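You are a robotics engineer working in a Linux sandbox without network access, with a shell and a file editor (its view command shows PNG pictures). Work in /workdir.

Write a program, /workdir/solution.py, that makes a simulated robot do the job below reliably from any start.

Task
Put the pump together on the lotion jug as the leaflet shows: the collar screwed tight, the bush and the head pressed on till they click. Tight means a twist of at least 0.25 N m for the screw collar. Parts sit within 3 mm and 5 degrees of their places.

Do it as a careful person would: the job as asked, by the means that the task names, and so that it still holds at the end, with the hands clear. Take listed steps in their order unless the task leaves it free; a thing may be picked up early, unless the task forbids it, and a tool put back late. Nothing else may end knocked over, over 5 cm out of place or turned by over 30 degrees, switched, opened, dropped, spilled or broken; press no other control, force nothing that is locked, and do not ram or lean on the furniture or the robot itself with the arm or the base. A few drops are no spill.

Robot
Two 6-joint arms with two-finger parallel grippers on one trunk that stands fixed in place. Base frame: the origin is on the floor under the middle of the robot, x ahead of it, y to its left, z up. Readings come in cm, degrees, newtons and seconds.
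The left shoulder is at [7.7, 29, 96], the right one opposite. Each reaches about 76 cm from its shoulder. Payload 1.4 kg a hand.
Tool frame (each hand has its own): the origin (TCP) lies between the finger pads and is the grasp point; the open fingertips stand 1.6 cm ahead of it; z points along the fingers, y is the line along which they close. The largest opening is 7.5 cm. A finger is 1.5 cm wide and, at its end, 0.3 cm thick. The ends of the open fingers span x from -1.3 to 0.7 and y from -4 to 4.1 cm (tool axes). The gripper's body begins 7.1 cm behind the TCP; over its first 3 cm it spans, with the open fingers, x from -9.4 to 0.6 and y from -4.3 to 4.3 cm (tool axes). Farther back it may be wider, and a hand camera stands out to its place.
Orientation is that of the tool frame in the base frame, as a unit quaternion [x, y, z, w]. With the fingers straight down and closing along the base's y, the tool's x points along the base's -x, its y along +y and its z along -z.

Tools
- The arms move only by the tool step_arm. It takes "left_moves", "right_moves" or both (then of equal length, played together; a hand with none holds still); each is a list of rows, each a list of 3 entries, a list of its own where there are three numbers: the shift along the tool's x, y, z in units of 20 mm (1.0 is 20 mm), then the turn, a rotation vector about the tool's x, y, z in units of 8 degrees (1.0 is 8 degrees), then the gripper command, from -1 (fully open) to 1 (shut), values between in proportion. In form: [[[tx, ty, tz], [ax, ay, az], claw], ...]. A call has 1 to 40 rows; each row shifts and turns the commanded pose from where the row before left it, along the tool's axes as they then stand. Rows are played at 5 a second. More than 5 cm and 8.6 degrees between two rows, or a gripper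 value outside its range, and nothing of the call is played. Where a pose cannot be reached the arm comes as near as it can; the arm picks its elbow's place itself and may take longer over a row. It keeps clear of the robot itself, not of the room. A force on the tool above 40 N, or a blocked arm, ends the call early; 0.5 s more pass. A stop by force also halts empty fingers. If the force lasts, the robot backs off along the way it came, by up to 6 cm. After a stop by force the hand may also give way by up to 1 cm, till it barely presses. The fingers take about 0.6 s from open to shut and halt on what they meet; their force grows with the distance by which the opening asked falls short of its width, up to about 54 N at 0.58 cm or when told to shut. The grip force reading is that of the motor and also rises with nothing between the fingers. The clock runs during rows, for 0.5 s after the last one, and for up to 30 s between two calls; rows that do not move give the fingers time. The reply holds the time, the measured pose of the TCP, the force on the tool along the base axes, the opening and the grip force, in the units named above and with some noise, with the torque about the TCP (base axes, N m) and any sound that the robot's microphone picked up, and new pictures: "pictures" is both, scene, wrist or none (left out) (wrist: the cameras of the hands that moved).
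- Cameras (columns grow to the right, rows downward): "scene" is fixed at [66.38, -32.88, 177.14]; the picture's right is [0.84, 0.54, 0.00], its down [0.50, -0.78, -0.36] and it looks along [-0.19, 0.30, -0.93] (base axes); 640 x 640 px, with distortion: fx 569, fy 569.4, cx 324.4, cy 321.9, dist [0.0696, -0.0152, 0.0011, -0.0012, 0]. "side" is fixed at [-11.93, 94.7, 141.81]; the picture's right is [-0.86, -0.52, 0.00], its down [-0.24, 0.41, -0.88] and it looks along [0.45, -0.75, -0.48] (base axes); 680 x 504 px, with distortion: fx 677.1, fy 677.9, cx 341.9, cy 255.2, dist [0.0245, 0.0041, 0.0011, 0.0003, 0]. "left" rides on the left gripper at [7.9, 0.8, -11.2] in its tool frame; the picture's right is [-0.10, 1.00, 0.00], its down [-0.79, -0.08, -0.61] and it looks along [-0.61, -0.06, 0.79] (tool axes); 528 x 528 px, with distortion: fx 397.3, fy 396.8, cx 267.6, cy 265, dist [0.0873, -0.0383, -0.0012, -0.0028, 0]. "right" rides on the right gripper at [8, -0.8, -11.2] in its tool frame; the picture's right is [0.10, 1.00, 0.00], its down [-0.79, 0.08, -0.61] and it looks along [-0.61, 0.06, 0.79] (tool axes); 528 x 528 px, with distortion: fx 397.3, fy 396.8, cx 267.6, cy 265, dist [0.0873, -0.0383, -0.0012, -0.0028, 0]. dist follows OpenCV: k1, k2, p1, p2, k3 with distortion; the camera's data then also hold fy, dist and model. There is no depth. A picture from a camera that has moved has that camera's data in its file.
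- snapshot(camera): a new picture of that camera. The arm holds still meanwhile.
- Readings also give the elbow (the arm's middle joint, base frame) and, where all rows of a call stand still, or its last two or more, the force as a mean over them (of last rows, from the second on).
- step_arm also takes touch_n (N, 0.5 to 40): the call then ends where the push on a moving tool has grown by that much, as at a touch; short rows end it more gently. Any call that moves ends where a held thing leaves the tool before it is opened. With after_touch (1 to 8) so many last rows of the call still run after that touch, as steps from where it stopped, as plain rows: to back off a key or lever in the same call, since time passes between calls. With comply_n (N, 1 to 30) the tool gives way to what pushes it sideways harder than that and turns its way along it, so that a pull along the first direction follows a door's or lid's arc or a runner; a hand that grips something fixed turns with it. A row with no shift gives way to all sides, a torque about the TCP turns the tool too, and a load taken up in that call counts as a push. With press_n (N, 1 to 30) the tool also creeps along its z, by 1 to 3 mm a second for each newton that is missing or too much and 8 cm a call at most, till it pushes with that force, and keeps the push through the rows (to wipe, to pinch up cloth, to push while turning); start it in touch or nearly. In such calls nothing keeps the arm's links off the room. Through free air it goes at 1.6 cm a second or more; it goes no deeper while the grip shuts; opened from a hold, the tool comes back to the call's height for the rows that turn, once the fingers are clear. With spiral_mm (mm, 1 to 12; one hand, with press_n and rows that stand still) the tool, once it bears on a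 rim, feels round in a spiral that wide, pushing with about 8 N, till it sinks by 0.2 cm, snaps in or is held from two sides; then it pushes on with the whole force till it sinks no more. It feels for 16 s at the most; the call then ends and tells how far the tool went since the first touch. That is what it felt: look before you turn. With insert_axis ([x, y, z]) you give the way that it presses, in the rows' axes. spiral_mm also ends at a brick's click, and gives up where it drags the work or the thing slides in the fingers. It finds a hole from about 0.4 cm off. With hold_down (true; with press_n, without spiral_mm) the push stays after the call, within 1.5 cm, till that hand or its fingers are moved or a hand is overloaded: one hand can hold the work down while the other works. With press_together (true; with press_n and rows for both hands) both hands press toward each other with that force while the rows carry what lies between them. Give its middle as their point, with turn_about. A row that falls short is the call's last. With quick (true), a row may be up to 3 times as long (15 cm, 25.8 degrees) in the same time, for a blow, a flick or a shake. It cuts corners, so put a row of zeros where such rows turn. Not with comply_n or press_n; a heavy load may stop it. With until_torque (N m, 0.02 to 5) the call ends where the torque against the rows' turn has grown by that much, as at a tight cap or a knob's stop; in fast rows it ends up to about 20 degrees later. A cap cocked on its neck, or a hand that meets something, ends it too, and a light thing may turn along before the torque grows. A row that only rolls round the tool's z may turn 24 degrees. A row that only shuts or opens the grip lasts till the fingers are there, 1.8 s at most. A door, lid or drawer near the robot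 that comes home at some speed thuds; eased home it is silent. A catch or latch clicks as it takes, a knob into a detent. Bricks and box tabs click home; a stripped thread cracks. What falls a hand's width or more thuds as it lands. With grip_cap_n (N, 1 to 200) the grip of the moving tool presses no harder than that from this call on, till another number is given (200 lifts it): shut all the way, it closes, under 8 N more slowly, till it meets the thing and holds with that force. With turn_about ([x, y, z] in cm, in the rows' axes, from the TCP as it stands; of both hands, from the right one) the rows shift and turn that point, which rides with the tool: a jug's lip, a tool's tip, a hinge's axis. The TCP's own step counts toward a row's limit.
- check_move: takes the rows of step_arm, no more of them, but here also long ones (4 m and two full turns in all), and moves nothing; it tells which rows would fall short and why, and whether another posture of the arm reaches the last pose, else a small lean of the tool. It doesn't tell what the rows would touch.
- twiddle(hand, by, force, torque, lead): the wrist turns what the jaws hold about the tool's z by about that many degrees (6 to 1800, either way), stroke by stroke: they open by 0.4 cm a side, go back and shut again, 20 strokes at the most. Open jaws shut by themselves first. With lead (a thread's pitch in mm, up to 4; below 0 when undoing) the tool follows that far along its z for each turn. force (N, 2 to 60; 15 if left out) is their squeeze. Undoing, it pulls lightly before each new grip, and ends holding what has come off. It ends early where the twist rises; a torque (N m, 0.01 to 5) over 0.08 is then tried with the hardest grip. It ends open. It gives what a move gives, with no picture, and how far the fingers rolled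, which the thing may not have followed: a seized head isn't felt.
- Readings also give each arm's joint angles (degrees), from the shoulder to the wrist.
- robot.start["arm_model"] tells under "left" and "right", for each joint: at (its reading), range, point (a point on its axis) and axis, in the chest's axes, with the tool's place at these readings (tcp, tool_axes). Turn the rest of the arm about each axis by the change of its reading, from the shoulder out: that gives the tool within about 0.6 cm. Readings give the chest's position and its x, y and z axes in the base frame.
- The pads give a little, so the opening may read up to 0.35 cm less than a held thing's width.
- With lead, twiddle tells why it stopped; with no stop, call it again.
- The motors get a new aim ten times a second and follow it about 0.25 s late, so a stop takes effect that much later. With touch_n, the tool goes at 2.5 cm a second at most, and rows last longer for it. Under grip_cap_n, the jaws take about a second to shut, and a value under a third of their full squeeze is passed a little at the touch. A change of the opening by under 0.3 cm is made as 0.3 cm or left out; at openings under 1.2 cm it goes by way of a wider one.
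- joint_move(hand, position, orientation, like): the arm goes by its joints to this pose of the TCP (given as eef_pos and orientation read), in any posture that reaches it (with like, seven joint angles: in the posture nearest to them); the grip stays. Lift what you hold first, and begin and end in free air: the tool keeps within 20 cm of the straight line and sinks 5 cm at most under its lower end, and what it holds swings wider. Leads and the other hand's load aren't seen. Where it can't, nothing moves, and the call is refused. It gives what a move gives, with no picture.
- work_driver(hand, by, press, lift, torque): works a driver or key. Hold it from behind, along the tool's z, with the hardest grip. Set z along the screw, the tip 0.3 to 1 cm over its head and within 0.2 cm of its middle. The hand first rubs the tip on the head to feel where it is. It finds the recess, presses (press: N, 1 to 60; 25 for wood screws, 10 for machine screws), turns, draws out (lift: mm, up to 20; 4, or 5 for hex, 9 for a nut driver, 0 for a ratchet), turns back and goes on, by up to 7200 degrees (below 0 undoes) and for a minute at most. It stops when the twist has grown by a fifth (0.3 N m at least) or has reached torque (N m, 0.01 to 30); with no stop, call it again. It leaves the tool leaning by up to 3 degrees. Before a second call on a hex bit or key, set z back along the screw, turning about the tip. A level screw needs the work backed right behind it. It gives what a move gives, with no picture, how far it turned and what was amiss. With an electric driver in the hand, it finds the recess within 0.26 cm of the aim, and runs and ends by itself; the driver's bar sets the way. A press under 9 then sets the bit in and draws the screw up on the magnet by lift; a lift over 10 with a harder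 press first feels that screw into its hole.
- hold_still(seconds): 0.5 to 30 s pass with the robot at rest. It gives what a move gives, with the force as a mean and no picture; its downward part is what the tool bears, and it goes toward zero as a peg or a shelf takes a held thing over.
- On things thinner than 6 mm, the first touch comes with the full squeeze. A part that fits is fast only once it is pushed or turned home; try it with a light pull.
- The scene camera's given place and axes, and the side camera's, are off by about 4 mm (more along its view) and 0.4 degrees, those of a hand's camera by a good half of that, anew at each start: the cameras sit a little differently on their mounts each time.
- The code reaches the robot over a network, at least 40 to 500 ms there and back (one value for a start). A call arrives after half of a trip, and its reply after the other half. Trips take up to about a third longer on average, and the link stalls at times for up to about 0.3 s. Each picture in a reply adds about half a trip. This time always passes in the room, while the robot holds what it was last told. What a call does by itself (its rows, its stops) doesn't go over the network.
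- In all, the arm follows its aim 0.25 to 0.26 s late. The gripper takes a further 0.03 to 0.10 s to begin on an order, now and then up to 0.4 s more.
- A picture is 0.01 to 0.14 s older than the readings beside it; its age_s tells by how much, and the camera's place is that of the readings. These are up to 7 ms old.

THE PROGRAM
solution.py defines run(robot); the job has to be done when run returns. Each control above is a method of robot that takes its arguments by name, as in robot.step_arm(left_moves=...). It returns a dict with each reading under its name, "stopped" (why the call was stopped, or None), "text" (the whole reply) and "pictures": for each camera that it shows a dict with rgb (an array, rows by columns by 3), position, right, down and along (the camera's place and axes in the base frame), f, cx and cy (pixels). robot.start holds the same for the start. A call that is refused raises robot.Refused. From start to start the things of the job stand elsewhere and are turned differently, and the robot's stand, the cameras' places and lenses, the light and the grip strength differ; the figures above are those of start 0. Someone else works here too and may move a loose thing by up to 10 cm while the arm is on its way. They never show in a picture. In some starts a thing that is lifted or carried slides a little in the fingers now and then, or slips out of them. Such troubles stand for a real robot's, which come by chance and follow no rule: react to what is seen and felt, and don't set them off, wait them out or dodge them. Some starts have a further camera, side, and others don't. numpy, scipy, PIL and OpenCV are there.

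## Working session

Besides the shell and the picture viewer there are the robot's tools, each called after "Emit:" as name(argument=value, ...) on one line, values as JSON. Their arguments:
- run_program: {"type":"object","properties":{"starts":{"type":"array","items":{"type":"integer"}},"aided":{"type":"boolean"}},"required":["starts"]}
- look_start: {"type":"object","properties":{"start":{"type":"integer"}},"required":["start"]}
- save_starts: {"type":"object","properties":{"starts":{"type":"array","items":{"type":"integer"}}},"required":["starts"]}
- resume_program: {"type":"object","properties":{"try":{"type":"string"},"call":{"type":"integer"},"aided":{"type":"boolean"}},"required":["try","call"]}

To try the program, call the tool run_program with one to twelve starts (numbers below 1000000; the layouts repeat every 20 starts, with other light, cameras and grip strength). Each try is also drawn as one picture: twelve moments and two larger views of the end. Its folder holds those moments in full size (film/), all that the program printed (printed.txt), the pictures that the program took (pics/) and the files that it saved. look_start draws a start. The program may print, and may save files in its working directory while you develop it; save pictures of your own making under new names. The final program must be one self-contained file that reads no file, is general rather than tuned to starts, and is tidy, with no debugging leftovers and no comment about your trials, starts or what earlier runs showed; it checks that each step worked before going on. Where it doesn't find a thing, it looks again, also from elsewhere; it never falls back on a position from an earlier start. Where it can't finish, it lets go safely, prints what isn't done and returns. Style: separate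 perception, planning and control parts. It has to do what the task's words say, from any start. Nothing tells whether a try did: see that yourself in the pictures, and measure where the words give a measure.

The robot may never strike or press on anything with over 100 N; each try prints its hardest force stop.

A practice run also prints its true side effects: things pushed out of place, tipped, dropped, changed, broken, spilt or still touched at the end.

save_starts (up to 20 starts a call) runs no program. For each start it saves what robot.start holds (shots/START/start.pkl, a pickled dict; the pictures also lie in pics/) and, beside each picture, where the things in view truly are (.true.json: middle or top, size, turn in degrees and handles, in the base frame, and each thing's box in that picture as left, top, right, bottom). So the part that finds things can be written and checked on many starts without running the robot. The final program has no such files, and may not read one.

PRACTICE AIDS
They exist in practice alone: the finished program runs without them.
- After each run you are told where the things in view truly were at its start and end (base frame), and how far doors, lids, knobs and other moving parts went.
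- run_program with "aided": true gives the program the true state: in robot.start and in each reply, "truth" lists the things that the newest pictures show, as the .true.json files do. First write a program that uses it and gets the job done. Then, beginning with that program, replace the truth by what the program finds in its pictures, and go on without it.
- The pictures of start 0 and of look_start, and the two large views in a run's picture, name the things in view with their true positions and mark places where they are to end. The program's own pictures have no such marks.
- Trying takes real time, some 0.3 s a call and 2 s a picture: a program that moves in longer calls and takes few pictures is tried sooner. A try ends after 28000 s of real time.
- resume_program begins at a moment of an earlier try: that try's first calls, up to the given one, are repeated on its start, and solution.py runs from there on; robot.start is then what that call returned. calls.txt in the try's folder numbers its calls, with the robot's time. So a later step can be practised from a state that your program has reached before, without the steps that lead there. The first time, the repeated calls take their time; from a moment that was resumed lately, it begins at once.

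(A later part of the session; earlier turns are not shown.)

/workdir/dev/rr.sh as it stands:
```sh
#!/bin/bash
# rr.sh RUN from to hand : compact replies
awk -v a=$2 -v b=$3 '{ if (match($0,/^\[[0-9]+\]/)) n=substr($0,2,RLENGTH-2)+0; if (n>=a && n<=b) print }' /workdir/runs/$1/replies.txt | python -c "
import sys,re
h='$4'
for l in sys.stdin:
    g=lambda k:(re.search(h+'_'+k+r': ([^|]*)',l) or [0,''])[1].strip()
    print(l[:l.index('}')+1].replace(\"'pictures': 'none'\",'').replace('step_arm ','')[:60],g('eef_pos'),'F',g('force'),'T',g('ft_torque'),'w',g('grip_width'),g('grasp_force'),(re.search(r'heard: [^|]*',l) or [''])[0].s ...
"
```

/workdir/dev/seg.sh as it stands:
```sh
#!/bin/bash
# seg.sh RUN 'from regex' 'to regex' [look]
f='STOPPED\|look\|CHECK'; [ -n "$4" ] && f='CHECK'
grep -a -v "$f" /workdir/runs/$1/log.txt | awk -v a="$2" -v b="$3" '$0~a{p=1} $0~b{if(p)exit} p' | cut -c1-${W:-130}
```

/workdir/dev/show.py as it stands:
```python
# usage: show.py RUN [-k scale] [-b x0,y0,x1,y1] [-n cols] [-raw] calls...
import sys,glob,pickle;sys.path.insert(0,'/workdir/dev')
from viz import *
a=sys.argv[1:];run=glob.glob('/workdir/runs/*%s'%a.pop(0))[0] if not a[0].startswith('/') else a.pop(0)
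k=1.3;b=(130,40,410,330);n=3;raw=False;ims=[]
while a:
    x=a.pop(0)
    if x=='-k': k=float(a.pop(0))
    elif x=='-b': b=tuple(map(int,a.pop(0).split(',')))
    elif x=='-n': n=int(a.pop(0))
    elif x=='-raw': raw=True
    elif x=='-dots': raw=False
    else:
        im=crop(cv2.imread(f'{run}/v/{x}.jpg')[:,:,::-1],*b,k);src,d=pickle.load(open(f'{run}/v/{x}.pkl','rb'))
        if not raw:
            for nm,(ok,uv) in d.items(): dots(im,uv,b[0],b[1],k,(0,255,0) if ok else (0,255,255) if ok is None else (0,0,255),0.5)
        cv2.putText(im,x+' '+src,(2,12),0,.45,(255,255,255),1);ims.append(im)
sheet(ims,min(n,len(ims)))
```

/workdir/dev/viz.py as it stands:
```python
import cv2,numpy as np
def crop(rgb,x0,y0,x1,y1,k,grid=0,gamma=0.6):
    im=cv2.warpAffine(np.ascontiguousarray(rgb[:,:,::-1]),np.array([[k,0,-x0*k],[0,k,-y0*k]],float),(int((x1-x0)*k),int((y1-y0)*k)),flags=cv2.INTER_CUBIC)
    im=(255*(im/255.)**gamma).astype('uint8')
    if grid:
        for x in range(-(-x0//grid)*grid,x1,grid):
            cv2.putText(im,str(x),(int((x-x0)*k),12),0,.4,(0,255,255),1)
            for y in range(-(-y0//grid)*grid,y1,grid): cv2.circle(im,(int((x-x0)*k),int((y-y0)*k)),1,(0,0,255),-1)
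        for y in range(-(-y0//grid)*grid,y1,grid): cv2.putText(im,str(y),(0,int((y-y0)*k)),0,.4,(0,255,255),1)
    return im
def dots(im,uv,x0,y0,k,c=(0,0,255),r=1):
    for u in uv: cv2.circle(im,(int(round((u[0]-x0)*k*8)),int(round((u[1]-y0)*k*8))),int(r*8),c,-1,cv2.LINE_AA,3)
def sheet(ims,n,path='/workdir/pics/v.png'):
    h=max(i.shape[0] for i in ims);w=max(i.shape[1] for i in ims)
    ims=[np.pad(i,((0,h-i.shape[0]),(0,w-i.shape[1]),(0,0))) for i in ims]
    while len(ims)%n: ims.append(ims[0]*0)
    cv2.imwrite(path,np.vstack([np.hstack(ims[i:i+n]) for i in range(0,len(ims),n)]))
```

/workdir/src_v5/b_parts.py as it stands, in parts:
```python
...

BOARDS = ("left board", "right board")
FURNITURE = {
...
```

```bash
cd /workdir; cat src/m_planner.py
```

```text
# ======================================================================================
# Planning: clearance, routes, grasps and viewpoints
# ======================================================================================

BITES = ((-0.2, 0.0), (-0.1, 0.45), (0.0, 0.85), (0.15, 1.15))       # x and z of the spot on the pads
BALL_BITES, WALL_BITES = BITES + ((0.35, 1.3), (0.5, 1.41)), BITES + ((0.27, 1.28),)
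STEEPEST_CANT = 0.85            # sine of the angle by which one finger may be above the other
APPROACH = 5.0                  # how far back along the fingers a reach begins
CRUISE = 9.5                    # height over the table at which the hands travel, above any loose part
DEAREST, DETOUR = 9.0, 1.5      # the highest cost of a transfer, and the cost of laying a part down between two
DROPS = (0.0, 0.3, 0.6, 1.0)    # heights from which a part may be let go where the fingers stand out under it
LEVERS = np.array([55, 55, 45, 25, 20, 12])     # how far the hand may be from each joint
FLIP = spin(np.pi, (1, 0, 0))


def thinned(points, spacing):
    return points[np.unique(np.round(points / spacing), axis=0, return_index=True)[1]]


def finger_points(shape):
    points = np.vstack([shape.corners, shape.edges[shape.creased, 0], shape.skin[:, 0]])
    near_tip = points[:, 2] > -1.5
    inner_face = shape.skin[(np.abs(shape.skin[:, 0, 1]) < 0.25) & (shape.skin[:, 0, 2] <= -1.5), 0]
    return np.vstack([shape.corners, thinned(points[near_tip], 0.45), thinned(points[~near_tip], 1.2), thinned(inner_face, 0.7)])


FINGER_POINTS = [finger_points(finger(side, FINGERTIP)) for side in SIDES]
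PALM_POINTS = thinned(np.vstack([PALM.edges[:, 0], PALM.skin[:, 0]]), 2.0)
CAMERA_POINTS = np.vstack([CAMERA_BODY.corners, CAMERA_BODY.edges[:, 0]])
PAD_CORNERS = np.array([(0.67, 0, FINGERTIP), (-0.41, 0, FINGERTIP), (-1.55, 0, 0.3), (-6.8, 0, -6.1)])
BODY_CORNERS = np.array([(x, y * side, z) for x, y, z in ((9.6, 0.8, -11.2), (-9.5, 5.6, -4.8)) for side in SIDES])


def pad_points(opening):
    return np.vstack([points + [0, side * opening / 2, 0] for points, side in zip(FINGER_POINTS, SIDES)])


def bulk(scene, hand, q, opening):
    """Balls, as rows of x, y, z and radius, that cover an arm as the robot does in keeping its arms apart."""
    tool, joints, _ = scene.arms[hand].chain.links(q)
    limbs = [(*point, 6.0) for a, b in zip(joints[1:3], joints[2:4]) for point in np.linspace(a, b, 5)[1:]]
    half = opening / 2
    balls = np.array([(-0.3, half, 0, 1.6), (-2, half + 0.5, -3.2, 2.8), (-4.4, 2, -8, 5.8)])
    balls = np.vstack([balls, balls * [1, -1, 1, 1], (-4.4, 0, -14, 5), (*scene.mounts[hand][:3, 3], 3.5)])
    balls[:, :3] = apply(tool, balls[:, :3])
    return np.vstack([limbs, (*joints[4], 6.5), balls])


class Room:
    """What one hand has to keep clear of: the things, and the other arm as it is or as it is going to be."""

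    def __init__(self, scene, hand, without=(), other_bulk=None):
        self.scene, self.hand, self.other_bulk = scene, hand, other_bulk
        if other_bulk is None:
            self.other_bulk = bulk(scene, other(hand), scene.arms[other(hand)].q, scene.openings[other(hand)])
        self.solids = [(solid, inv(pose), apply(pose, solid.centre))
                       for shape, pose in scene.solids([*without, scene.held_by(hand)]) for solid in shape.solids]
        self.body = np.vstack([PALM_POINTS, apply(scene.mounts[hand], CAMERA_POINTS)])

    def arm_gap(self, q):
        mine, others = bulk(self.scene, self.hand, q, self.scene.openings[self.hand]), self.other_bulk
        return float((np.linalg.norm(mine[:, None, :3] - others[:, :3], axis=2) - mine[:, 3:] - others[:, 3]).min())

    def distance(self, points, enough=3.0):
        nearest = min(enough, points[:, 2].min() - TABLE)
        low, high = points.min(0), points.max(0)
        for solid, back, centre in self.solids:
            if np.linalg.norm(centre - np.clip(centre, low, high)) < solid.radius + nearest:
                near = points[np.sum((points - centre) ** 2, 1) < (solid.radius + max(nearest, 0)) ** 2]
                if len(near):
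                    nearest = min(nearest, solid.distance(apply(back, near)).min())
        return float(nearest)

    def clearance(self, tools, opening, load=np.zeros((0, 3)), enough=3.0):
        """The least gap around the hand, and what it carries, at these poses of the tool."""
        front = np.vstack([pad_points(opening), load])
        for tool in np.reshape(tools, (-1, 4, 4)):
            enough = self.distance(apply(tool, front), enough)
            enough = self.distance(apply(tool, self.body), enough + 0.3) - 0.3
        return enough


def plan_route(scene, hand, goal):
    """Joint waypoints to the goal: straight if that is free, else with the arm lifted between."""
    arm, room, held = scene.arms[hand], Room(scene, hand), scene.held_by(hand)
    load = apply(scene.belief.poses[held], thinned(SHAPES[held].skin[:, 0], 0.9)) if held else np.zeros((0, 3))

    @cache
    def waypoint(end, lift):
        q = (arm.q, goal)[end] + np.array([0, -1, 0, 0.7, 0, 0]) * lift * DEG
        return np.clip(q, arm.chain.limits[0] + 2 * DEG, arm.chain.limits[1] - 2 * DEG) if lift else q

    @cache
    def free(a, b):
        """The least gap on a straight way, which is looked at the more closely the tighter it gets."""
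        start, end, share, least = waypoint(*a), waypoint(*b), 0.0, np.inf
        length = np.abs(end - start) @ LEVERS + 1e-6
        while True:
            q = start + min(share, 1) * (end - start)
            tool = arm.pose_at(q)
            height = apply(tool, np.vstack([load, FINGERTIP * UP]))[:, 2].min() - TABLE
            clearance = min(room.clearance(tool, scene.openings[hand], load), room.arm_gap(q))
            least = min(least, clearance, 2.0 + 0.25 * (height - CRUISE) if a[0] != b[0] else np.inf)
            if share >= 1:
                return least
            share += 1.5 * max(clearance, 0.8) / length

    ends = [free((end, 0), (end, 0)) for end in (0, 1)]
    best = (-np.inf, None)
    for first, last in sorted(product((0, 5, 11, 19, 30), repeat=2), key=lambda lifts: sum(lifts) + max(lifts)):
        stops = [(0, 0), (0, first), (1, last), (1, 0)]
        wanted = [0.7 * ends[0], min(2.0, 0.7 * ends[0] + first, 0.7 * ends[1] + last), 0.7 * ends[1]]
        spare = min(free(a, b) - min(want, want / 0.7) for a, b, want in zip(stops, stops[1:], wanted))
        if spare > best[0]:
            best = (spare, [waypoint(*stop) for stop in dict.fromkeys(stops)][1:])
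        if spare > -0.02:
            break
    return best[1]


@dataclass
class Hold:
    """A way to hold a part: the tool in the part's frame, short of the part's own symmetry."""
    tool: np.ndarray
    width: float
    cost: float
    makeshift: bool = False


@cache
def holds(name):
    part, found = PARTS[name], []
    if part.form == "ball":
        return [Hold(frame([-x, 0, -z]), part.grips[0][1], 0.1 * z + 4 * max(x - 0.15, 0)) for x, z in BALL_BITES]
    arounds = range(-180, 180, 15) if part.form == "keyed" else [0]
    bites, slack = (WALL_BITES, 0.55) if part.wall else (BITES, 0.3)
    options = product(enumerate(part.grips), arounds, range(-150, 151, 10), bites, {part.wall, -part.wall})
    for (rank, (height, width)), around, lean, (x, z), y in options:
        tool = frame([0, 0, height]) @ pointing(around * DEG, lean * DEG) @ frame([-x, y, -z])
        risk = max(min(abs(around), 180 - abs(around)) - part.sway, 0) / 15
        if (risk <= 1 and part.shape.distance(apply(tool, pad_points(width + slack))).min() > 0.06
                and PALM.distance(apply(inv(tool), part.shape.corners)).min() > 0.3):
            cost = 0.4 * rank + 0.4 * z + 3.5 * max(x - 0.15, 0) + 0.3 * abs(np.sin(around * DEG)) + 1.2 * risk
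            found.append(Hold(tool, width, cost))
    for side, around in product(SIDES, range(10)) if part.flange else ():
        height, radius, thickness = part.flange
        tool = spin(around * DEG) @ frame([0, 0, height]) @ spin(side * np.pi / 2, (1, 0, 0))
        found.append(Hold(backed(tool, FINGERTIP + radius), thickness, 1.8))
    return found


def makeshift_holds(name, pose):
    """Holds round the middle of a part from all sides, which leave it to settle between the fingers as it will."""
    shape, found = SHAPES[name], []
    for azimuth, lean, (x, z) in product(range(0, 360, 15), range(-50, 61, 10), BITES):
        tool = frame(shape.centre, pose[:3, :3].T) @ pointing(azimuth * DEG, lean * DEG) @ frame([-x, 0, -z])
        across = apply(inv(tool), shape.corners)[:, 1]
        if (width := np.ptp(across)) < WIDEST - 1.5:
            found.append(Hold(tool @ frame([0, across.min() + width / 2, 0]), width, z + 0.5 * width, makeshift=True))
    return found


@cache
def symmetries(name):
    """The changes of a part's frame that leave it the same."""
    part, azimuths = PARTS[name], np.arange(0, 360, 10) * DEG
    if part.form == "ball":
        return np.array([spin(azimuth) @ spin(cant * DEG, (1, 0, 0)) @ pointing(0, lean * DEG)
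                         for azimuth, cant, lean in product(azimuths, (0, 18, -18, 30, -30), range(0, 61, 10))])
    same = [spin(azimuth) for azimuth in azimuths] if part.form == "round" else [np.eye(4)]
    return np.array(same + [FLIP @ T for T in same if part.reversible])


def like(name, pose, reference):
    """Of the poses that leave a part the same, the one nearest to the reference."""
    part = PARTS[name]
    if part.form == "ball":
        return frame(pose[:3, 3], reference[:3, :3])
    if part.reversible and pose[:3, 2] @ reference[:3, 2] < 0:
        pose = pose @ FLIP
    if part.form == "round":
        return frame(pose[:3, 3], rot_between(reference[:3, 2], pose[:3, 2]) @ reference[:3, :3])
    return pose


def difference(name, pose, reference):
    """How far a part is from a reference pose, in cm and in degrees."""
    step = gap(like(name, pose, reference), reference)
    return size(step[:3]), size(step[3:]) / DEG


def lifted(tools, height):
    return frame([0, 0, height]) @ tools


def backed(tools, distance):
    return tools @ frame([0, 0, -distance])


def lowest(name, pose):
    return apply(pose, SHAPES[name].corners)[:, 2].min()


def posture_cost(arm, tools, others):
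    """How awkward the tool's poses are for the arm, given the other poses that go with each."""
    q, room = arm.solve(tools)
    for poses in others:
        room = np.minimum(room, arm.solve(poses)[1])
    cost = sum(weight * np.maximum(1 - room / (ample * DEG), 0) ** 2 for weight, ample in ((1.4, 14), (0.8, 30)))
    cost += 0.15 * q[..., 5] ** 2 + 0.5 * (q[..., 4] - np.pi / 2) ** 2 + 8.0 * tools[..., 2, 1] ** 2
    return np.where((room > 1.5 * DEG) & (np.abs(tools[..., 2, 1]) < STEEPEST_CANT), cost, np.inf)


def mishap_cost(scene, hand, tools):
    """The cost of trying much the same poses as have gone wrong before."""
    cost = np.zeros(len(tools))
    for failed in (tool for each, tool in scene.mishaps if each == hand):
        nearby = np.linalg.norm(tools[:, :3, 3] - failed[:3, 3], axis=1) < 5
        cost += nearby * (0.2 + 0.7 * np.exp(-2 * np.sum((tools - failed)[:, :3, :3] ** 2, (1, 2))))
    return cost


def tightness_cost(clearance, wanted):
    return 1.5 * max(1 - clearance / wanted, 0) ** 2 + 12 * max(0.08 - clearance, 0)


@dataclass
class Stance:
    """Where the tool is as the fingers shut or open, and how wide they are to be when open."""
    tool: np.ndarray
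    opening: float
    cost: float
    height: float = 0.0


class Site:
    """A place where a hand is to take or leave a part. Each hold has a rough cost there, until it is rated closely."""

    def __init__(self, scene, hand, name, pose, ways, heights=(0.0,)):
        self.scene, self.hand, self.name, self.pose, self.holds, self.heights = scene, hand, name, pose, ways, heights
        pose = frame(pose[:3, 3]) if PARTS[name].form == "ball" else pose
        self.tools = (pose @ symmetries(name))[None] @ np.array([hold.tool for hold in ways])[:, None]
        self.rough = np.full(self.tools.shape[:2], np.inf)
        likely = (self.tools[..., 2, 2] < 0.15) & (np.abs(self.tools[..., 2, 1]) < STEEPEST_CANT) & self.off_floor()
        tools = self.tools[likely]
        self.rough[likely] = self.rate_roughly(scene.arms[hand], tools) + mishap_cost(scene, hand, tools)
        self.costs, self.stances = self.rough.min(1), {}

    @cached_property
    def room(self):
        return Room(self.scene, self.hand, [self.name])

    def off_floor(self):
        """Which of the poses keep the hand from digging into what is under the part."""
        rows, widths = self.tools[..., 2, :], np.array([[hold.width] for hold in self.holds])
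        depth = [np.min(rows @ np.c_[corners, np.ones(len(corners))].T, -1) for corners in (PAD_CORNERS, BODY_CORNERS)]
        fingers = depth[0] - np.abs(rows[..., 1]) * (widths / 2 + 0.4)
        return np.minimum(fingers + 0.3 - self.scene.support(self.pose[:3, 3]), depth[1] - TABLE) > -self.heights[-1]

    def rate(self, index):
        """Finds the best stance for a hold."""
        best = Stance(None, 0, np.inf)
        for k in np.argsort(self.rough[index]):
            if self.rough[index, k] >= best.cost:
                break
            stance = self.rate_closely(self.tools[index, k], self.holds[index])
            stance.cost += self.rough[index, k]
            best = min(best, stance, key=lambda each: each.cost)
        self.stances[index], self.costs[index] = best, best.cost


class OnTable(Site):
    def rate_roughly(self, arm, tools):
        return posture_cost(arm, tools, [lifted(tools, 2.5), backed(tools, APPROACH)]) + 1.2 * (1 + tools[:, 2, 2])

    def rate_closely(self, tool, hold):
        stances = []
        for height, (slack, cost) in product(self.heights, ((1.5, 0.0), (0.8, 0.5))):
            pose, opening = lifted(tool, height), min(hold.width + slack, WIDEST)
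            clearance = self.room.clearance([pose, backed(pose, 1.5), backed(pose, APPROACH)], opening, enough=0.5)
            clearance = min(clearance, self.room.clearance(pose, hold.width, enough=0.5))
            cost += 3 * height + tightness_cost(clearance, 0.45) + 4 * np.clip(0.22 - clearance, 0, 0.12)
            stances.append(Stance(tool, opening, cost, height))
            if clearance > 0.25:
                break
        return min(stances, key=lambda stance: stance.cost)


class OnJug(Site):
    def __init__(self, scene, hand, name, ways):
        super().__init__(scene, hand, name, seat_pose(scene, name), ways, PARTS[name].let_go)

    def rate_roughly(self, arm, tools):
        low = lifted(tools, self.heights[0])
        high = entry_pose(self.scene, self.name, clear_height(self.scene, self.name)) @ inv(self.pose) @ tools
        cost = posture_cost(arm, low, [high, backed(low, APPROACH)])
        crossing = np.maximum(SIDES[HANDS.index(self.hand)] * tools[:, 1, 2], 0)
        seen_end_on = unit(tools[:, :3, :3] @ self.scene.mounts[self.hand][:3, 3])[:, 2] > np.cos(29 * DEG)
        return cost + 1.5 * (np.arccos(-tools[:, 2, 2]) - 20 * DEG) ** 2 + 12 * crossing ** 2 + 1.5 * seen_end_on

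    def rate_closely(self, tool, hold):
        stances, opening = [], min(hold.width + 1.0, WIDEST)
        for rank, height in enumerate(self.heights):
            pose = lifted(tool, height)
            clearance = min(self.room.clearance(pose, width, enough=0.3) for width in (hold.width, opening))
            stances.append(Stance(tool, opening, 0.25 * rank + tightness_cost(clearance, 0.25), height))
            if clearance > 0.2:
                break
        return min(stances, key=lambda stance: stance.cost)


class InHand:
    """Stands in for the site of a part that is held already."""

    def __init__(self, scene, hand, name):
        pose = scene.belief.poses[name]
        self.holds = [Hold(frame(-pose[:3, 3]) if PARTS[name].form == "ball" else inv(pose), scene.openings[hand] + 0.1, 0.0)]
        self.costs, self.stances = np.zeros(1), {0: Stance(None, 0, 0.0)}


@dataclass
class Transfer:
    """A hand's way with a part from one site to the next. The cost is that of all the way to the jug."""
    hand: str = None
    hold: Hold = None
    take: Stance = None
    leave: Stance = None
    target: Site = None
    cost: float = np.inf


def likely_chain(legs):
    """The cost of the chain of transfers that seems cheapest, and for each leg its hand, hold, start and end."""
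    onward = [(0.0, [])] * max(len(ends) for _, ends in legs[-1].values())
    for leg in reversed(legs):
        options = []
        for hand, (starts, ends) in leg.items():
            leaving = np.array([end.costs + cost for end, (cost, _) in zip(ends, onward)])
            costs = np.array([start.costs for start in starts]) + leaving.min(0) + [hold.cost for hold in starts[0].holds]
            ways = costs.argmin(1)
            options.append([(costs[k, way], [(hand, way, starts[k], ends[end]), *onward[end][1]])
                            for k, (way, end) in enumerate(zip(ways, leaving[:, ways].argmin(0)))])
        onward = [min(each, key=lambda option: option[0]) for each in zip(*options)]
    return onward[0]


def plan_chain(legs, detour, limit):
    """The first transfer of the cheapest chain, if that costs less than the limit.

    Each leg gives, for each hand that may do it, the sites where it may start and those where it may end.
    """
    while True:
        cost, chain = likely_chain(legs)
        cost += detour * (len(legs) - 1)
        if cost >= limit:
            return Transfer()
        unrated = [(site, way) for _, way, *sites in chain for site in sites if way not in site.stances]
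        if not unrated:
            hand, way, start, end = chain[0]
            return Transfer(hand, start.holds[way], start.stances[way], end.stances[way], end, cost)
        for site, way in unrated:
            site.rate(way)


def cheapest(options):
    return min(options, key=lambda option: option.cost)


def mouth(scene, name):
    """The middle of the top of the thing that centres a part."""
    onto = PARTS[name].onto
    return apply(scene.pose(onto), [0, 0, SHAPES[onto].corners[:, 2].max()])


def seat_pose(scene, name):
    """Where a part is to end: upright over the neck, its front toward the label."""
    pose = scene.pose("jug") @ frame([0, 0, PARTS[name].seat]) @ spin(np.pi)
    pose[:2, 3] = mouth(scene, name)[:2]
    return pose


def entry_pose(scene, name, height):
    """Where a part is to be on its way down: over its seat, and in line with the stem if that has come to lean."""
    pose, middle, onto = lifted(seat_pose(scene, name), height), mouth(scene, name), scene.pose(PARTS[name].onto)
    return frame(middle, rot_between(UP, onto[:3, 2])) @ frame(-middle) @ pose if tilt(onto) > 3.5 * DEG else pose


def height_over_seat(scene, name):
    return scene.pose(name)[2, 3] - seat_pose(scene, name)[2, 3]


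def miss(scene, name):
    """The level shift that brings a part's axis into the middle of the mouth that it has to pass."""
    pose, middle = like(name, scene.pose(name), np.eye(4)), mouth(scene, name)
    return middle - pose[:3, 3] - pose[:3, 2] * (middle[2] - pose[2, 3]) / pose[2, 2]


def clear_height(scene, name):
    """How high over its seat a part has to be, to pass over all that is fitted."""
    top = max(apply(scene.pose(each), SHAPES[each].corners)[:, 2].max() for each in scene.assembly() if each != name)
    return max(top - lowest(name, seat_pose(scene, name)) + 1.5, PARTS[name].let_go[-1] + 1.0)


def free_spots(scene, name):
    """For each hand, a level spot with room all round and within easy reach."""
    grid = table_grid((scene.front_edge() + 9, 62), (-46, 46), 1.0).reshape(-1, 3)
    grid[:, 2] = scene.support(grid)
    room = np.full(len(grid), SHAPES[name].radius + 3.5)
    for thing in scene.things([name]):
        local = apply(inv(scene.pose(thing)), grid + [0, 0, 0.3])
        if thing in BOARDS:
            room = np.minimum(room, 2.0 + np.abs(np.abs(local[:, :2]).max(1) - 12.75))
        room = np.min([room] + [solid.distance(local) for solid in SHAPES[thing].solids[thing in BOARDS:]], axis=0)
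    return [grid[np.argmax(room - 0.1 * np.linalg.norm(grid[:, :2] - [38, 20 * side], axis=1))] for side in SIDES]


def spare_places(scene, name):
    """The poses in which a part can be laid down for a while."""
    others = scene.solids([name])
    for spot, rest in product(free_spots(scene, name), list(resting_poses(name))):
        points = apply(frame(spot) @ rest, SHAPES[name].corners) + [0, 0, 0.35]
        steady = np.ptp(points[:, 2]) < 8
        if steady and all(shape.distance(apply(inv(place), points)).min() > 0.3 for shape, place in others):
            yield frame(spot) @ rest


def stood_at(name, pose, spot):
    """A part turned as in the pose, with its origin over a spot and its lowest point at the spot's height."""
    pose = frame(spot, pose[:3, :3])
    return lifted(pose, spot[2] - lowest(name, pose))


class Logistics:
    """The ways of a part to the jug: straight there, or by way of one or two places on the table."""

    def __init__(self, scene, name, detour):
        self.scene, self.name, self.detour = scene, name, detour

    def sources(self, ways):
        scene, name = self.scene, self.name
        if holder := scene.belief.parents[name]:
            return {holder: InHand(scene, holder, name)}
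        return {hand: OnTable(scene, hand, name, scene.pose(name), ways) for hand in HANDS}

    @cached_property
    def places(self):
        return list(spare_places(self.scene, self.name))

    @cached_property
    def stops(self):
        return {hand: [OnTable(self.scene, hand, self.name, pose, holds(self.name)) for pose in self.places] for hand in HANDS}

    def landings(self):
        """The places as they are, and for a part that is a little askew, as it can be left to rock upright there."""
        name, pose = self.name, self.scene.pose(self.name)
        yield self.places
        if PARTS[name].form == "keyed" and 6 * DEG < tilt(pose) < 33 * DEG:
            askew = frame(R=rot_between(pose[2, :3], UP))
            yield [place if tilt(place) > DEG else stood_at(name, place @ askew, [*place[:2, 3], lowest(name, place)])
                   for place in self.places]

    def direct(self, sources):
        leg = {hand: ([source], [OnJug(self.scene, hand, self.name, source.holds)]) for hand, source in sources.items()}
        return plan_chain([leg], self.detour, DEAREST)

    def relay(self, sources, best):
        """A way by the table if there is one that is cheaper than the best so far, else that."""
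        scene, name, stops = self.scene, self.name, self.stops
        between = {hand: (stops[hand], stops[hand]) for hand in HANDS}
        last = {hand: (stops[hand], [OnJug(scene, hand, name, holds(name))]) for hand in HANDS}
        for places in filter(None, self.landings()):
            first = {hand: ([source], [OnTable(scene, hand, name, pose, source.holds, DROPS) for pose in places])
                     for hand, source in sources.items()}
            for legs in ([first, last], [first, between, last]):
                best = cheapest([best, plan_chain(legs, self.detour, min(best.cost, len(legs) * (DEAREST + self.detour)))])
        return best

    def anyhow(self, sources):
        """A way to put a held part down much as it hangs in the hand, to settle as it will."""
        (hand, source), scene, name, sites = *sources.items(), self.scene, self.name, []
        for spot, lean in product(free_spots(scene, name), (0, 15, 30, 45)):
            tool = pointing(heading(spot - scene.arms[hand].chain.base), lean * DEG)
            sites.append(OnTable(scene, hand, name, stood_at(name, tool @ scene.belief.poses[name], spot), source.holds, DROPS))
        return plan_chain([{hand: ([source], sites)}], self.detour, np.inf)


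def plan_move(scene, name, direct=True, relays=0):
    """The next transfer of a part: onto the jug if that is easy enough, else to a better place on the table.

    The more relays there have been, the less is a further one worth.
    """
    ways = Logistics(scene, name, DETOUR * (1 + relays))
    sources = ways.sources(holds(name))
    best = ways.direct(sources) if direct else Transfer()
    if best.cost > 5.0:
        best = ways.relay(sources, best)
    if scene.is_loose(name) and (best.hand is None or best.take.cost > DEAREST):
        best = ways.relay(ways.sources(makeshift_holds(name, scene.pose(name))), best)
    return best if best.hand or scene.is_loose(name) else ways.anyhow(sources)


def plan_reach(scene, name, point, spot, opening, sweep=0.0):
    """The hand, and the turn of its tool, that best brings a spot of the tool to a point over the jug.

    The tool has to be able to turn clockwise by the sweep from there.
    """
    best = (np.inf, None, None)
    for hand in HANDS:
        arm, room = scene.arms[hand], Room(scene, hand, [name])
        ahead = heading(point - arm.chain.base) + sweep / 2
        options = np.array(list(product(np.arange(-40, 41, 10), np.arange(10, 51, 5)))) * DEG
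        tools = np.array([[frame(point) @ pointing(ahead + turn - part * sweep, lean) @ frame(-np.array(spot))
                           for part in (0, 0.5, 1)] for turn, lean in options])
        costs = posture_cost(arm, tools, [backed(tools, APPROACH)]).max(1) + 3 * options[:, 1] ** 2
        for index in np.argsort(costs):
            if costs[index] < best[0]:
                cost = costs[index] + tightness_cost(room.clearance(tools[index], opening, enough=0.6), 0.6)
                best = (cost, hand, tools[index, 0, :3, :3]) if cost < best[0] else best
    return best[1:]


def plan_view(scene, hand, point, distance, lean=25, swing=0, other_bulk=None):
    """Joint angles from which the hand's camera has the point in the free part of its picture.

    The hand comes from its shoulder's side, swung round by so many degrees.
    """
    arm, room = scene.arms[hand], Room(scene, hand, other_bulk=other_bulk)
    azimuth = heading(point - arm.chain.base) + swing * DEG
    options = np.array(list(product(range(-90, 91, 10), range(-5, 61, 5), (1, 1.15, 1.35, 1.7, 2.2)))) * [DEG, DEG, distance]
    spot = scene.mounts[hand][:3, :3] @ unit([0, -0.3, 1])
    tools = np.array([frame(point) @ pointing(azimuth + turn, slant) @ frame(-scene.mounts[hand][:3, 3] - far * spot)
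                      for turn, slant, far in options])
    costs = (posture_cost(arm, tools, []) + 3 * options[:, 0] ** 2 + 3 * (options[:, 1] - lean * DEG) ** 2
             + 2 * (options[:, 2] / distance - 1))
    for index in np.argsort(costs)[:np.isfinite(costs).sum()]:
        q = arm.solve(tools[index])[0]
        if room.arm_gap(q) > 1.8 and room.clearance(tools[index], scene.openings[hand]) > 2.0:
            return q
    return None
```

```bash
cd /workdir; W=190 dev/seg.sh 034_start271 'CHECKPOINT blue ball' 'CHECKPOINT clip' look | cut -c1-190
```

```text
(no output)
```

```bash
cd /workdir; awk '/CHECKPOINT blue ball/,/CHECKPOINT clip/' runs/034_start271/log.txt | cut -c1-170 | sed 's/right board/RB/;s/left board/LB/' | head -120; grep -n "found clip" runs/034_start271/log.txt | head -3
```

```text
[400] CHECKPOINT blue ball 400 real 746 cpu 87
[400] clip OnTable r 7.1 0/40>-28/40 h0.0 w3.7
[400] CHECKPOINT before take clip 400 real 751 cpu 92
[404]   look right RB 0.86/2/159, leaflet? 0.06/0/49, leaflet? 0.52/6/50, clip 0.70/4/158
[406]   look right RB 0.80/1/144, leaflet? 0.17/0/39, leaflet? 0.53/4/40, clip 0.79/5/260
[408]   look right RB 0.72/1/134, leaflet? 0.18/0/34, leaflet? 0.49/5/34, clip 0.75/4/243
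[409] grasp error [ 0.1   0.1   0.07 -0.05 -0.18  0.11]
[410] opening 0.00 3.70
[410] SETBACK clip the fingers did not shut on the clip
[414] clip OnTable r 8.0 0/40>-28/40 h0.0 w3.7
[414] CHECKPOINT before take clip 414 real 768 cpu 98
[416]   look right RB 0.88/3/163, leaflet 0.10/0/47, leaflet 0.61/7/48, clip? 0.26/0/156, clip? 0.47/10/279
[416]   found clip [ 68.71 -35.32  75.3 ] tilt 90 support 0.90
[416] SETBACK clip the clip does not lie as it seemed to
[418] clip OnTable r 20.7 -30/40>83/40 h0.0 w3.9
[418] CHECKPOINT before take clip 418 real 781 cpu 103
[421]   look right RB 0.84/2/146, clip 0.79/4/313
[423]   look right RB 0.85/2/110, clip 0.73/14/320
[425]   look right RB 0.89/10/89, clip? 0.30/4/320, clip? 0.42/2/320
[426] grasp error [-0.13 -0.1  -0.02 -0.16  0.45  0.09]
[427] opening 0.03 3.86
[427] SETBACK clip the fingers did not shut on the clip
[431] clip OnTable r 21.6 -30/40>83/40 h0.0 w3.9
[431] CHECKPOINT before take clip 431 real 795 cpu 106
[434]   look right RB! 0.06/0/163, right board! 0.06/0/164, clip? 0.15/7/310, clip? 0.44/22/272
[435]   found clip [ 70.92 -36.63  75.27] tilt 90 support 0.73
[435] SETBACK clip the clip does not lie as it seemed to
[437] clip OnTable r 16.6 15/50>65/50 h0.0 w3.8
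[437] CHECKPOINT before take clip 437 real 804 cpu 111
[440]   look right RB 0.96/0/63, leaflet 0.53/1/69, leaflet 0.56/2/70, clip 0.88/10/307
[442]   look right RB 0.93/0/47, leaflet 0.44/0/47, leaflet 0.58/2/47, clip 0.82/6/320
[444]   look right RB 1.00/0/37, leaflet 0.60/1/43, clip 0.79/3/320
[445] grasp error [-0.19  0.17 -0.01 -0.01  0.    0.08]
[446] opening 2.49 3.76
[448]   look right leaflet? 0.47/4/67, leaflet? 0.47/4/67, clip 0.67/5/320
[448] clip OnTable r 4.7 ->-98/31 h0.3 w2.6
[448] CHECKPOINT before set_down clip 448 real 814 cpu 112
[450]   look right RB 0.94/3/95, clip 0.71/1/320
[452]   look right RB 0.95/4/97, clip 0.68/0/320
[456]   look right RB 0.79/1/161, clip 0.81/8/319
[456] clip OnJug r 3.0 66/48>28/40 h0.1 w2.6
[456] CHECKPOINT before take clip 456 real 825 cpu 113
[460]   look right holder 0.83/2/320, LB 0.77/1/225, RB 0.80/6/261, leaflet? 1.00/3/34, jug 0.53/4/231, jug 0.58/7/236, barrel? 0.79/0/27, bush? 0.75/0/4
[460]   found clip [ 40.53 -22.57  75.77] tilt 0 support 0.66
[460] SETBACK clip the clip does not lie as it seemed to
[462] clip OnJug r 2.0 36/40>-2/40 h0.1 w2.6
[462] CHECKPOINT before take clip 462 real 832 cpu 114
[465]   look right holder 0.80/1/320, LB 0.69/1/320, RB 0.71/4/299, leaflet? 0.81/5/91, jug 0.61/0/173, collar? 0.64/2/53, clip 0.79/3/310
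[467]   look right holder 0.83/3/320, LB 0.73/0/320, RB 0.83/0/238, leaflet? 0.73/4/57, jug? 0.58/0/72, clip 0.76/3/320
[469]   look right holder 0.83/2/320, LB 0.75/0/280, RB 0.82/1/218, leaflet? 0.72/3/53, jug? 0.92/0/25, clip 0.66/1/320
[470] grasp error [ 0.12 -0.    0.08  0.01 -0.03  0.13]
[471] opening 2.52 2.56
[473]   look right holder 0.88/1/308, LB 0.73/0/282, RB 0.90/1/240, leaflet 0.65/6/125, jug? 0.57/0/87, clip 0.75/1/320
[473] clip OnJug r 0.4 ->-2/40 h0.1 w2.6
[473] CHECKPOINT before put_on clip 473 real 841 cpu 115
[476]   look right LB 0.93/0/68, leaflet 0.98/7/168, jug 0.91/1/52, barrel? 0.93/2/64, piston 0.72/1/145, bush 0.72/2/316, collar 0.76/3/167, blue ball 0.67/0/15,
[477]   look left holder 0.94/1/33, RB 0.94/2/302, leaflet 0.97/3/190, jug 0.73/1/287, barrel? 0.96/0/42, piston 0.70/0/93, bush 0.85/1/138, collar 0.80/1/229, c
[480]   look right LB 0.93/0/68, leaflet 0.98/3/131, jug 0.87/1/70, barrel? 0.96/3/71, piston 0.69/1/145, bush 0.77/3/313, collar 0.72/2/272, blue ball? 0.85/1/14
[481]   look left holder 0.94/0/29, RB 0.96/1/252, leaflet 0.98/3/189, jug 0.72/1/286, barrel? 0.98/0/46, piston 0.74/0/82, bush 0.86/0/138, collar 0.79/1/226, c
[481] miss [ 0.09 -0.11  0.  ] turn 0.24 height 0.11
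[484]   look right holder? 0.87/0/8, LB 0.89/0/71, leaflet 0.99/2/107, jug 0.88/0/94, barrel? 0.97/2/69, piston 0.66/1/126, bush 0.79/2/312, collar 0.73/1/299, bl
[485]   look left holder 0.93/0/28, RB 0.96/1/245, leaflet 0.98/2/189, jug 0.72/0/284, barrel? 0.96/0/46, piston 0.78/0/62, bush 0.88/0/138, collar 0.81/1/227, c
[485] miss [ 0.33 -0.04  0.  ] turn 1.93 height -0.46
[488]   look right LB 0.88/1/54, leaflet 0.98/2/131, jug 0.85/1/68, barrel? 0.96/3/71, piston 0.66/0/146, bush 0.77/1/312, collar 0.72/2/262, blue ball? 0.71/0/14
[489]   look left holder 0.93/0/28, RB 0.95/1/241, leaflet 0.98/2/188, jug 0.73/0/283, barrel? 0.97/0/45, piston 0.77/0/83, bush 0.87/0/138, collar 0.83/1/227, c
[489] miss [-0.03  0.1   0.  ] turn 0.67 height 0.02
[490] down 0 [-0.    0.09  0.  ] 1.72 probe 1.80 lean 0.19
[492]   look right LB 0.86/0/60, RB 0.70/1/24, leaflet 0.96/1/85, jug 0.65/0/216, barrel? 0.90/1/78, piston 0.63/1/109, bush 0.72/1/266, collar 0.77/0/32
[492] down at 0.14 for 0.15
[495]   look left holder 0.92/0/26, RB 0.93/1/290, leaflet 0.99/2/188, jug 0.75/1/279, barrel? 0.95/0/47, piston 0.61/0/56, bush 0.69/0/138, collar 0.82/0/230
[496]   look right holder 0.92/0/31, LB 0.91/2/120, RB 0.87/2/29, leaflet 0.98/1/131, jug 0.73/3/220, barrel? 0.95/2/58, piston 0.54/1/144, bush 0.68/1/2
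[496]   on jug clip True ['0.72/153 0.72/159', '0.76/213 0.77/212']
[496] rests clip height 0.03 miss [ 0.07 -0.05  0.  ] turn 0.65
[496] CHECKPOINT clip 496 real 874 cpu 119
16:[17]   found clip [ 66.61 -35.72  75.45] tilt 22 support 0.64
292:[416]   found clip [ 68.71 -35.32  75.3 ] tilt 90 support 0.90
305:[435]   found clip [ 70.92 -36.63  75.27] tilt 90 support 0.73
```

```bash
cd /workdir; python dev/show.py 034_start271 -n 4 -k 0.9 -b 100,150,430,480 404 406 408 416 421 423 425 435; dev/rr.sh 034_start271 405 415 right | cut -c1-160
```

```text
[405] {'right_moves': 9, } [65.03, -34.32, 76.69] F [-6.4, 0.8, 0.9] T [0.05, -0.04, -0.01] w 5.18 0.1  
[407] {'right_moves': 12, } [66.15, -34.65, 75.33] F [-5.4, 1.1, 0.9] T [0.06, -0.02, 0.03] w 5.18 0.2  
[409] {'right_moves': 3, } [66.04, -34.85, 75.19] F [1.1, 0.4, 0.6] T [0.02, 0.04, -0.02] w 5.18 0.0  
[410] {'right_moves': 6, , 'grip_cap_n': 30.0} [66.06, -34.9, 75.16] F [-3.3, 0.8, 1.9] T [0.0, 0.01, 0.0] w 0.0 0.0  
[411] {'left_moves': 3, } [66.05, -34.93, 75.16] F [-3.1, 0.5, 1.8] T [0.0, 0.01, -0.02] w 0.0 0.0  
[412] {'right_moves': 3, } [66.2, -34.8, 75.3] F [-1.8, 0.8, -0.6] T [-0.02, 0.01, 0.02] w 0.0 0.0  
[413] {'right_moves': 3, } [66.02, -34.78, 75.13] F [3.4, -0.2, 0.3] T [-0.04, 0.03, 0.01] w 1.2 0.0  
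[414] {'right_moves': 14, } [62.63, -34.7, 78.68] F [5.6, -0.6, -1.4] T [-0.02, 0.05, -0.03] w 1.2 0.1  
[415] {'right_moves': 3, } [62.6, -34.7, 78.74] F [5.1, -0.5, -1.1] T [-0.02, 0.06, -0.05] w 5.21 0.0  [ WARN:0@0.058] global loadsave.cpp:275 findDecoder imread_('/workdir/runs/034_start271/v/435.jpg'): can't open/read file: check file path/integrity
Traceback (most recent call last):
  File "/workdir/dev/show.py", line 14, in <module>
    im=crop(cv2.imread(f'{run}/v/{x}.jpg')[:,:,::-1],*b,k);src,d=pickle.load(open(f'{run}/v/{x}.pkl','rb'))
            ~~~~~~~~~~~~~~~~~~~~~~~~~~~~~~^^^^^^^^^^
TypeError: 'NoneType' object is not subscriptable
```

View /workdir/pics/v.png

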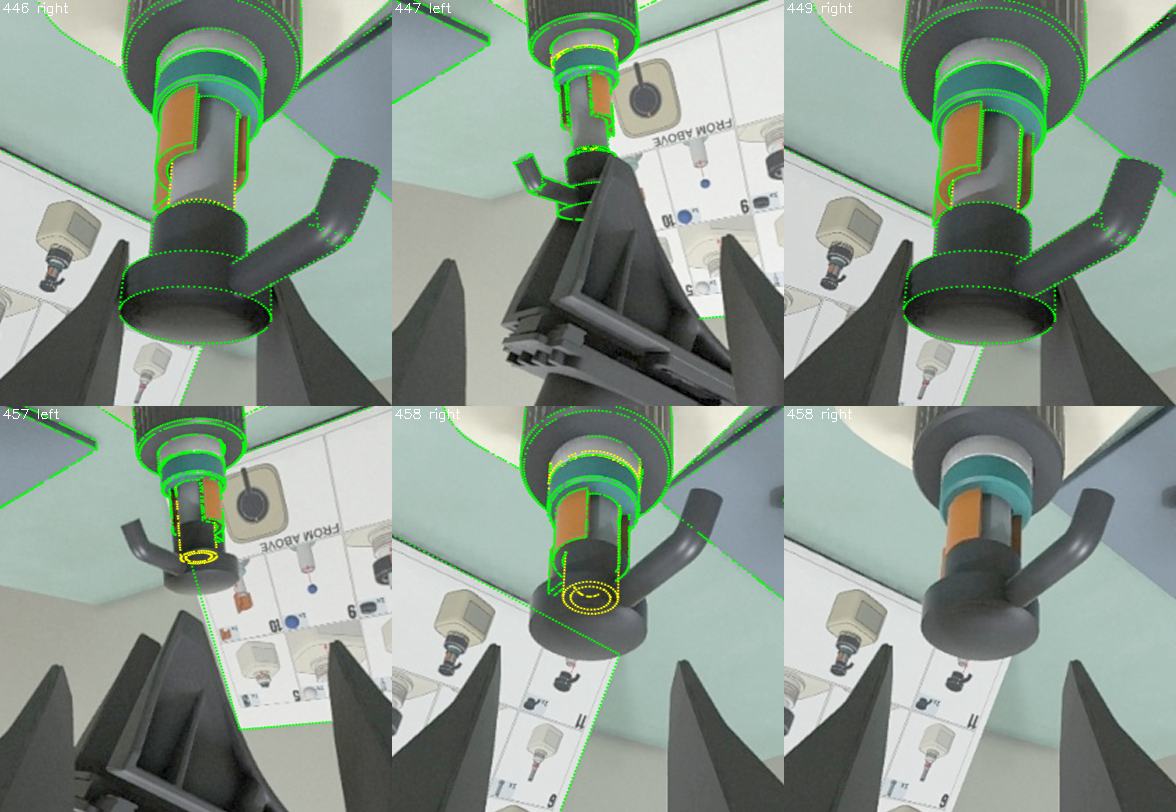

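```bash
cd /workdir; python dev/show.py 034_start271 -n 4 -k 1.0 -b 130,150,420,440 404 406 408 416 421 423 425 444
```

```text
(no output)
```

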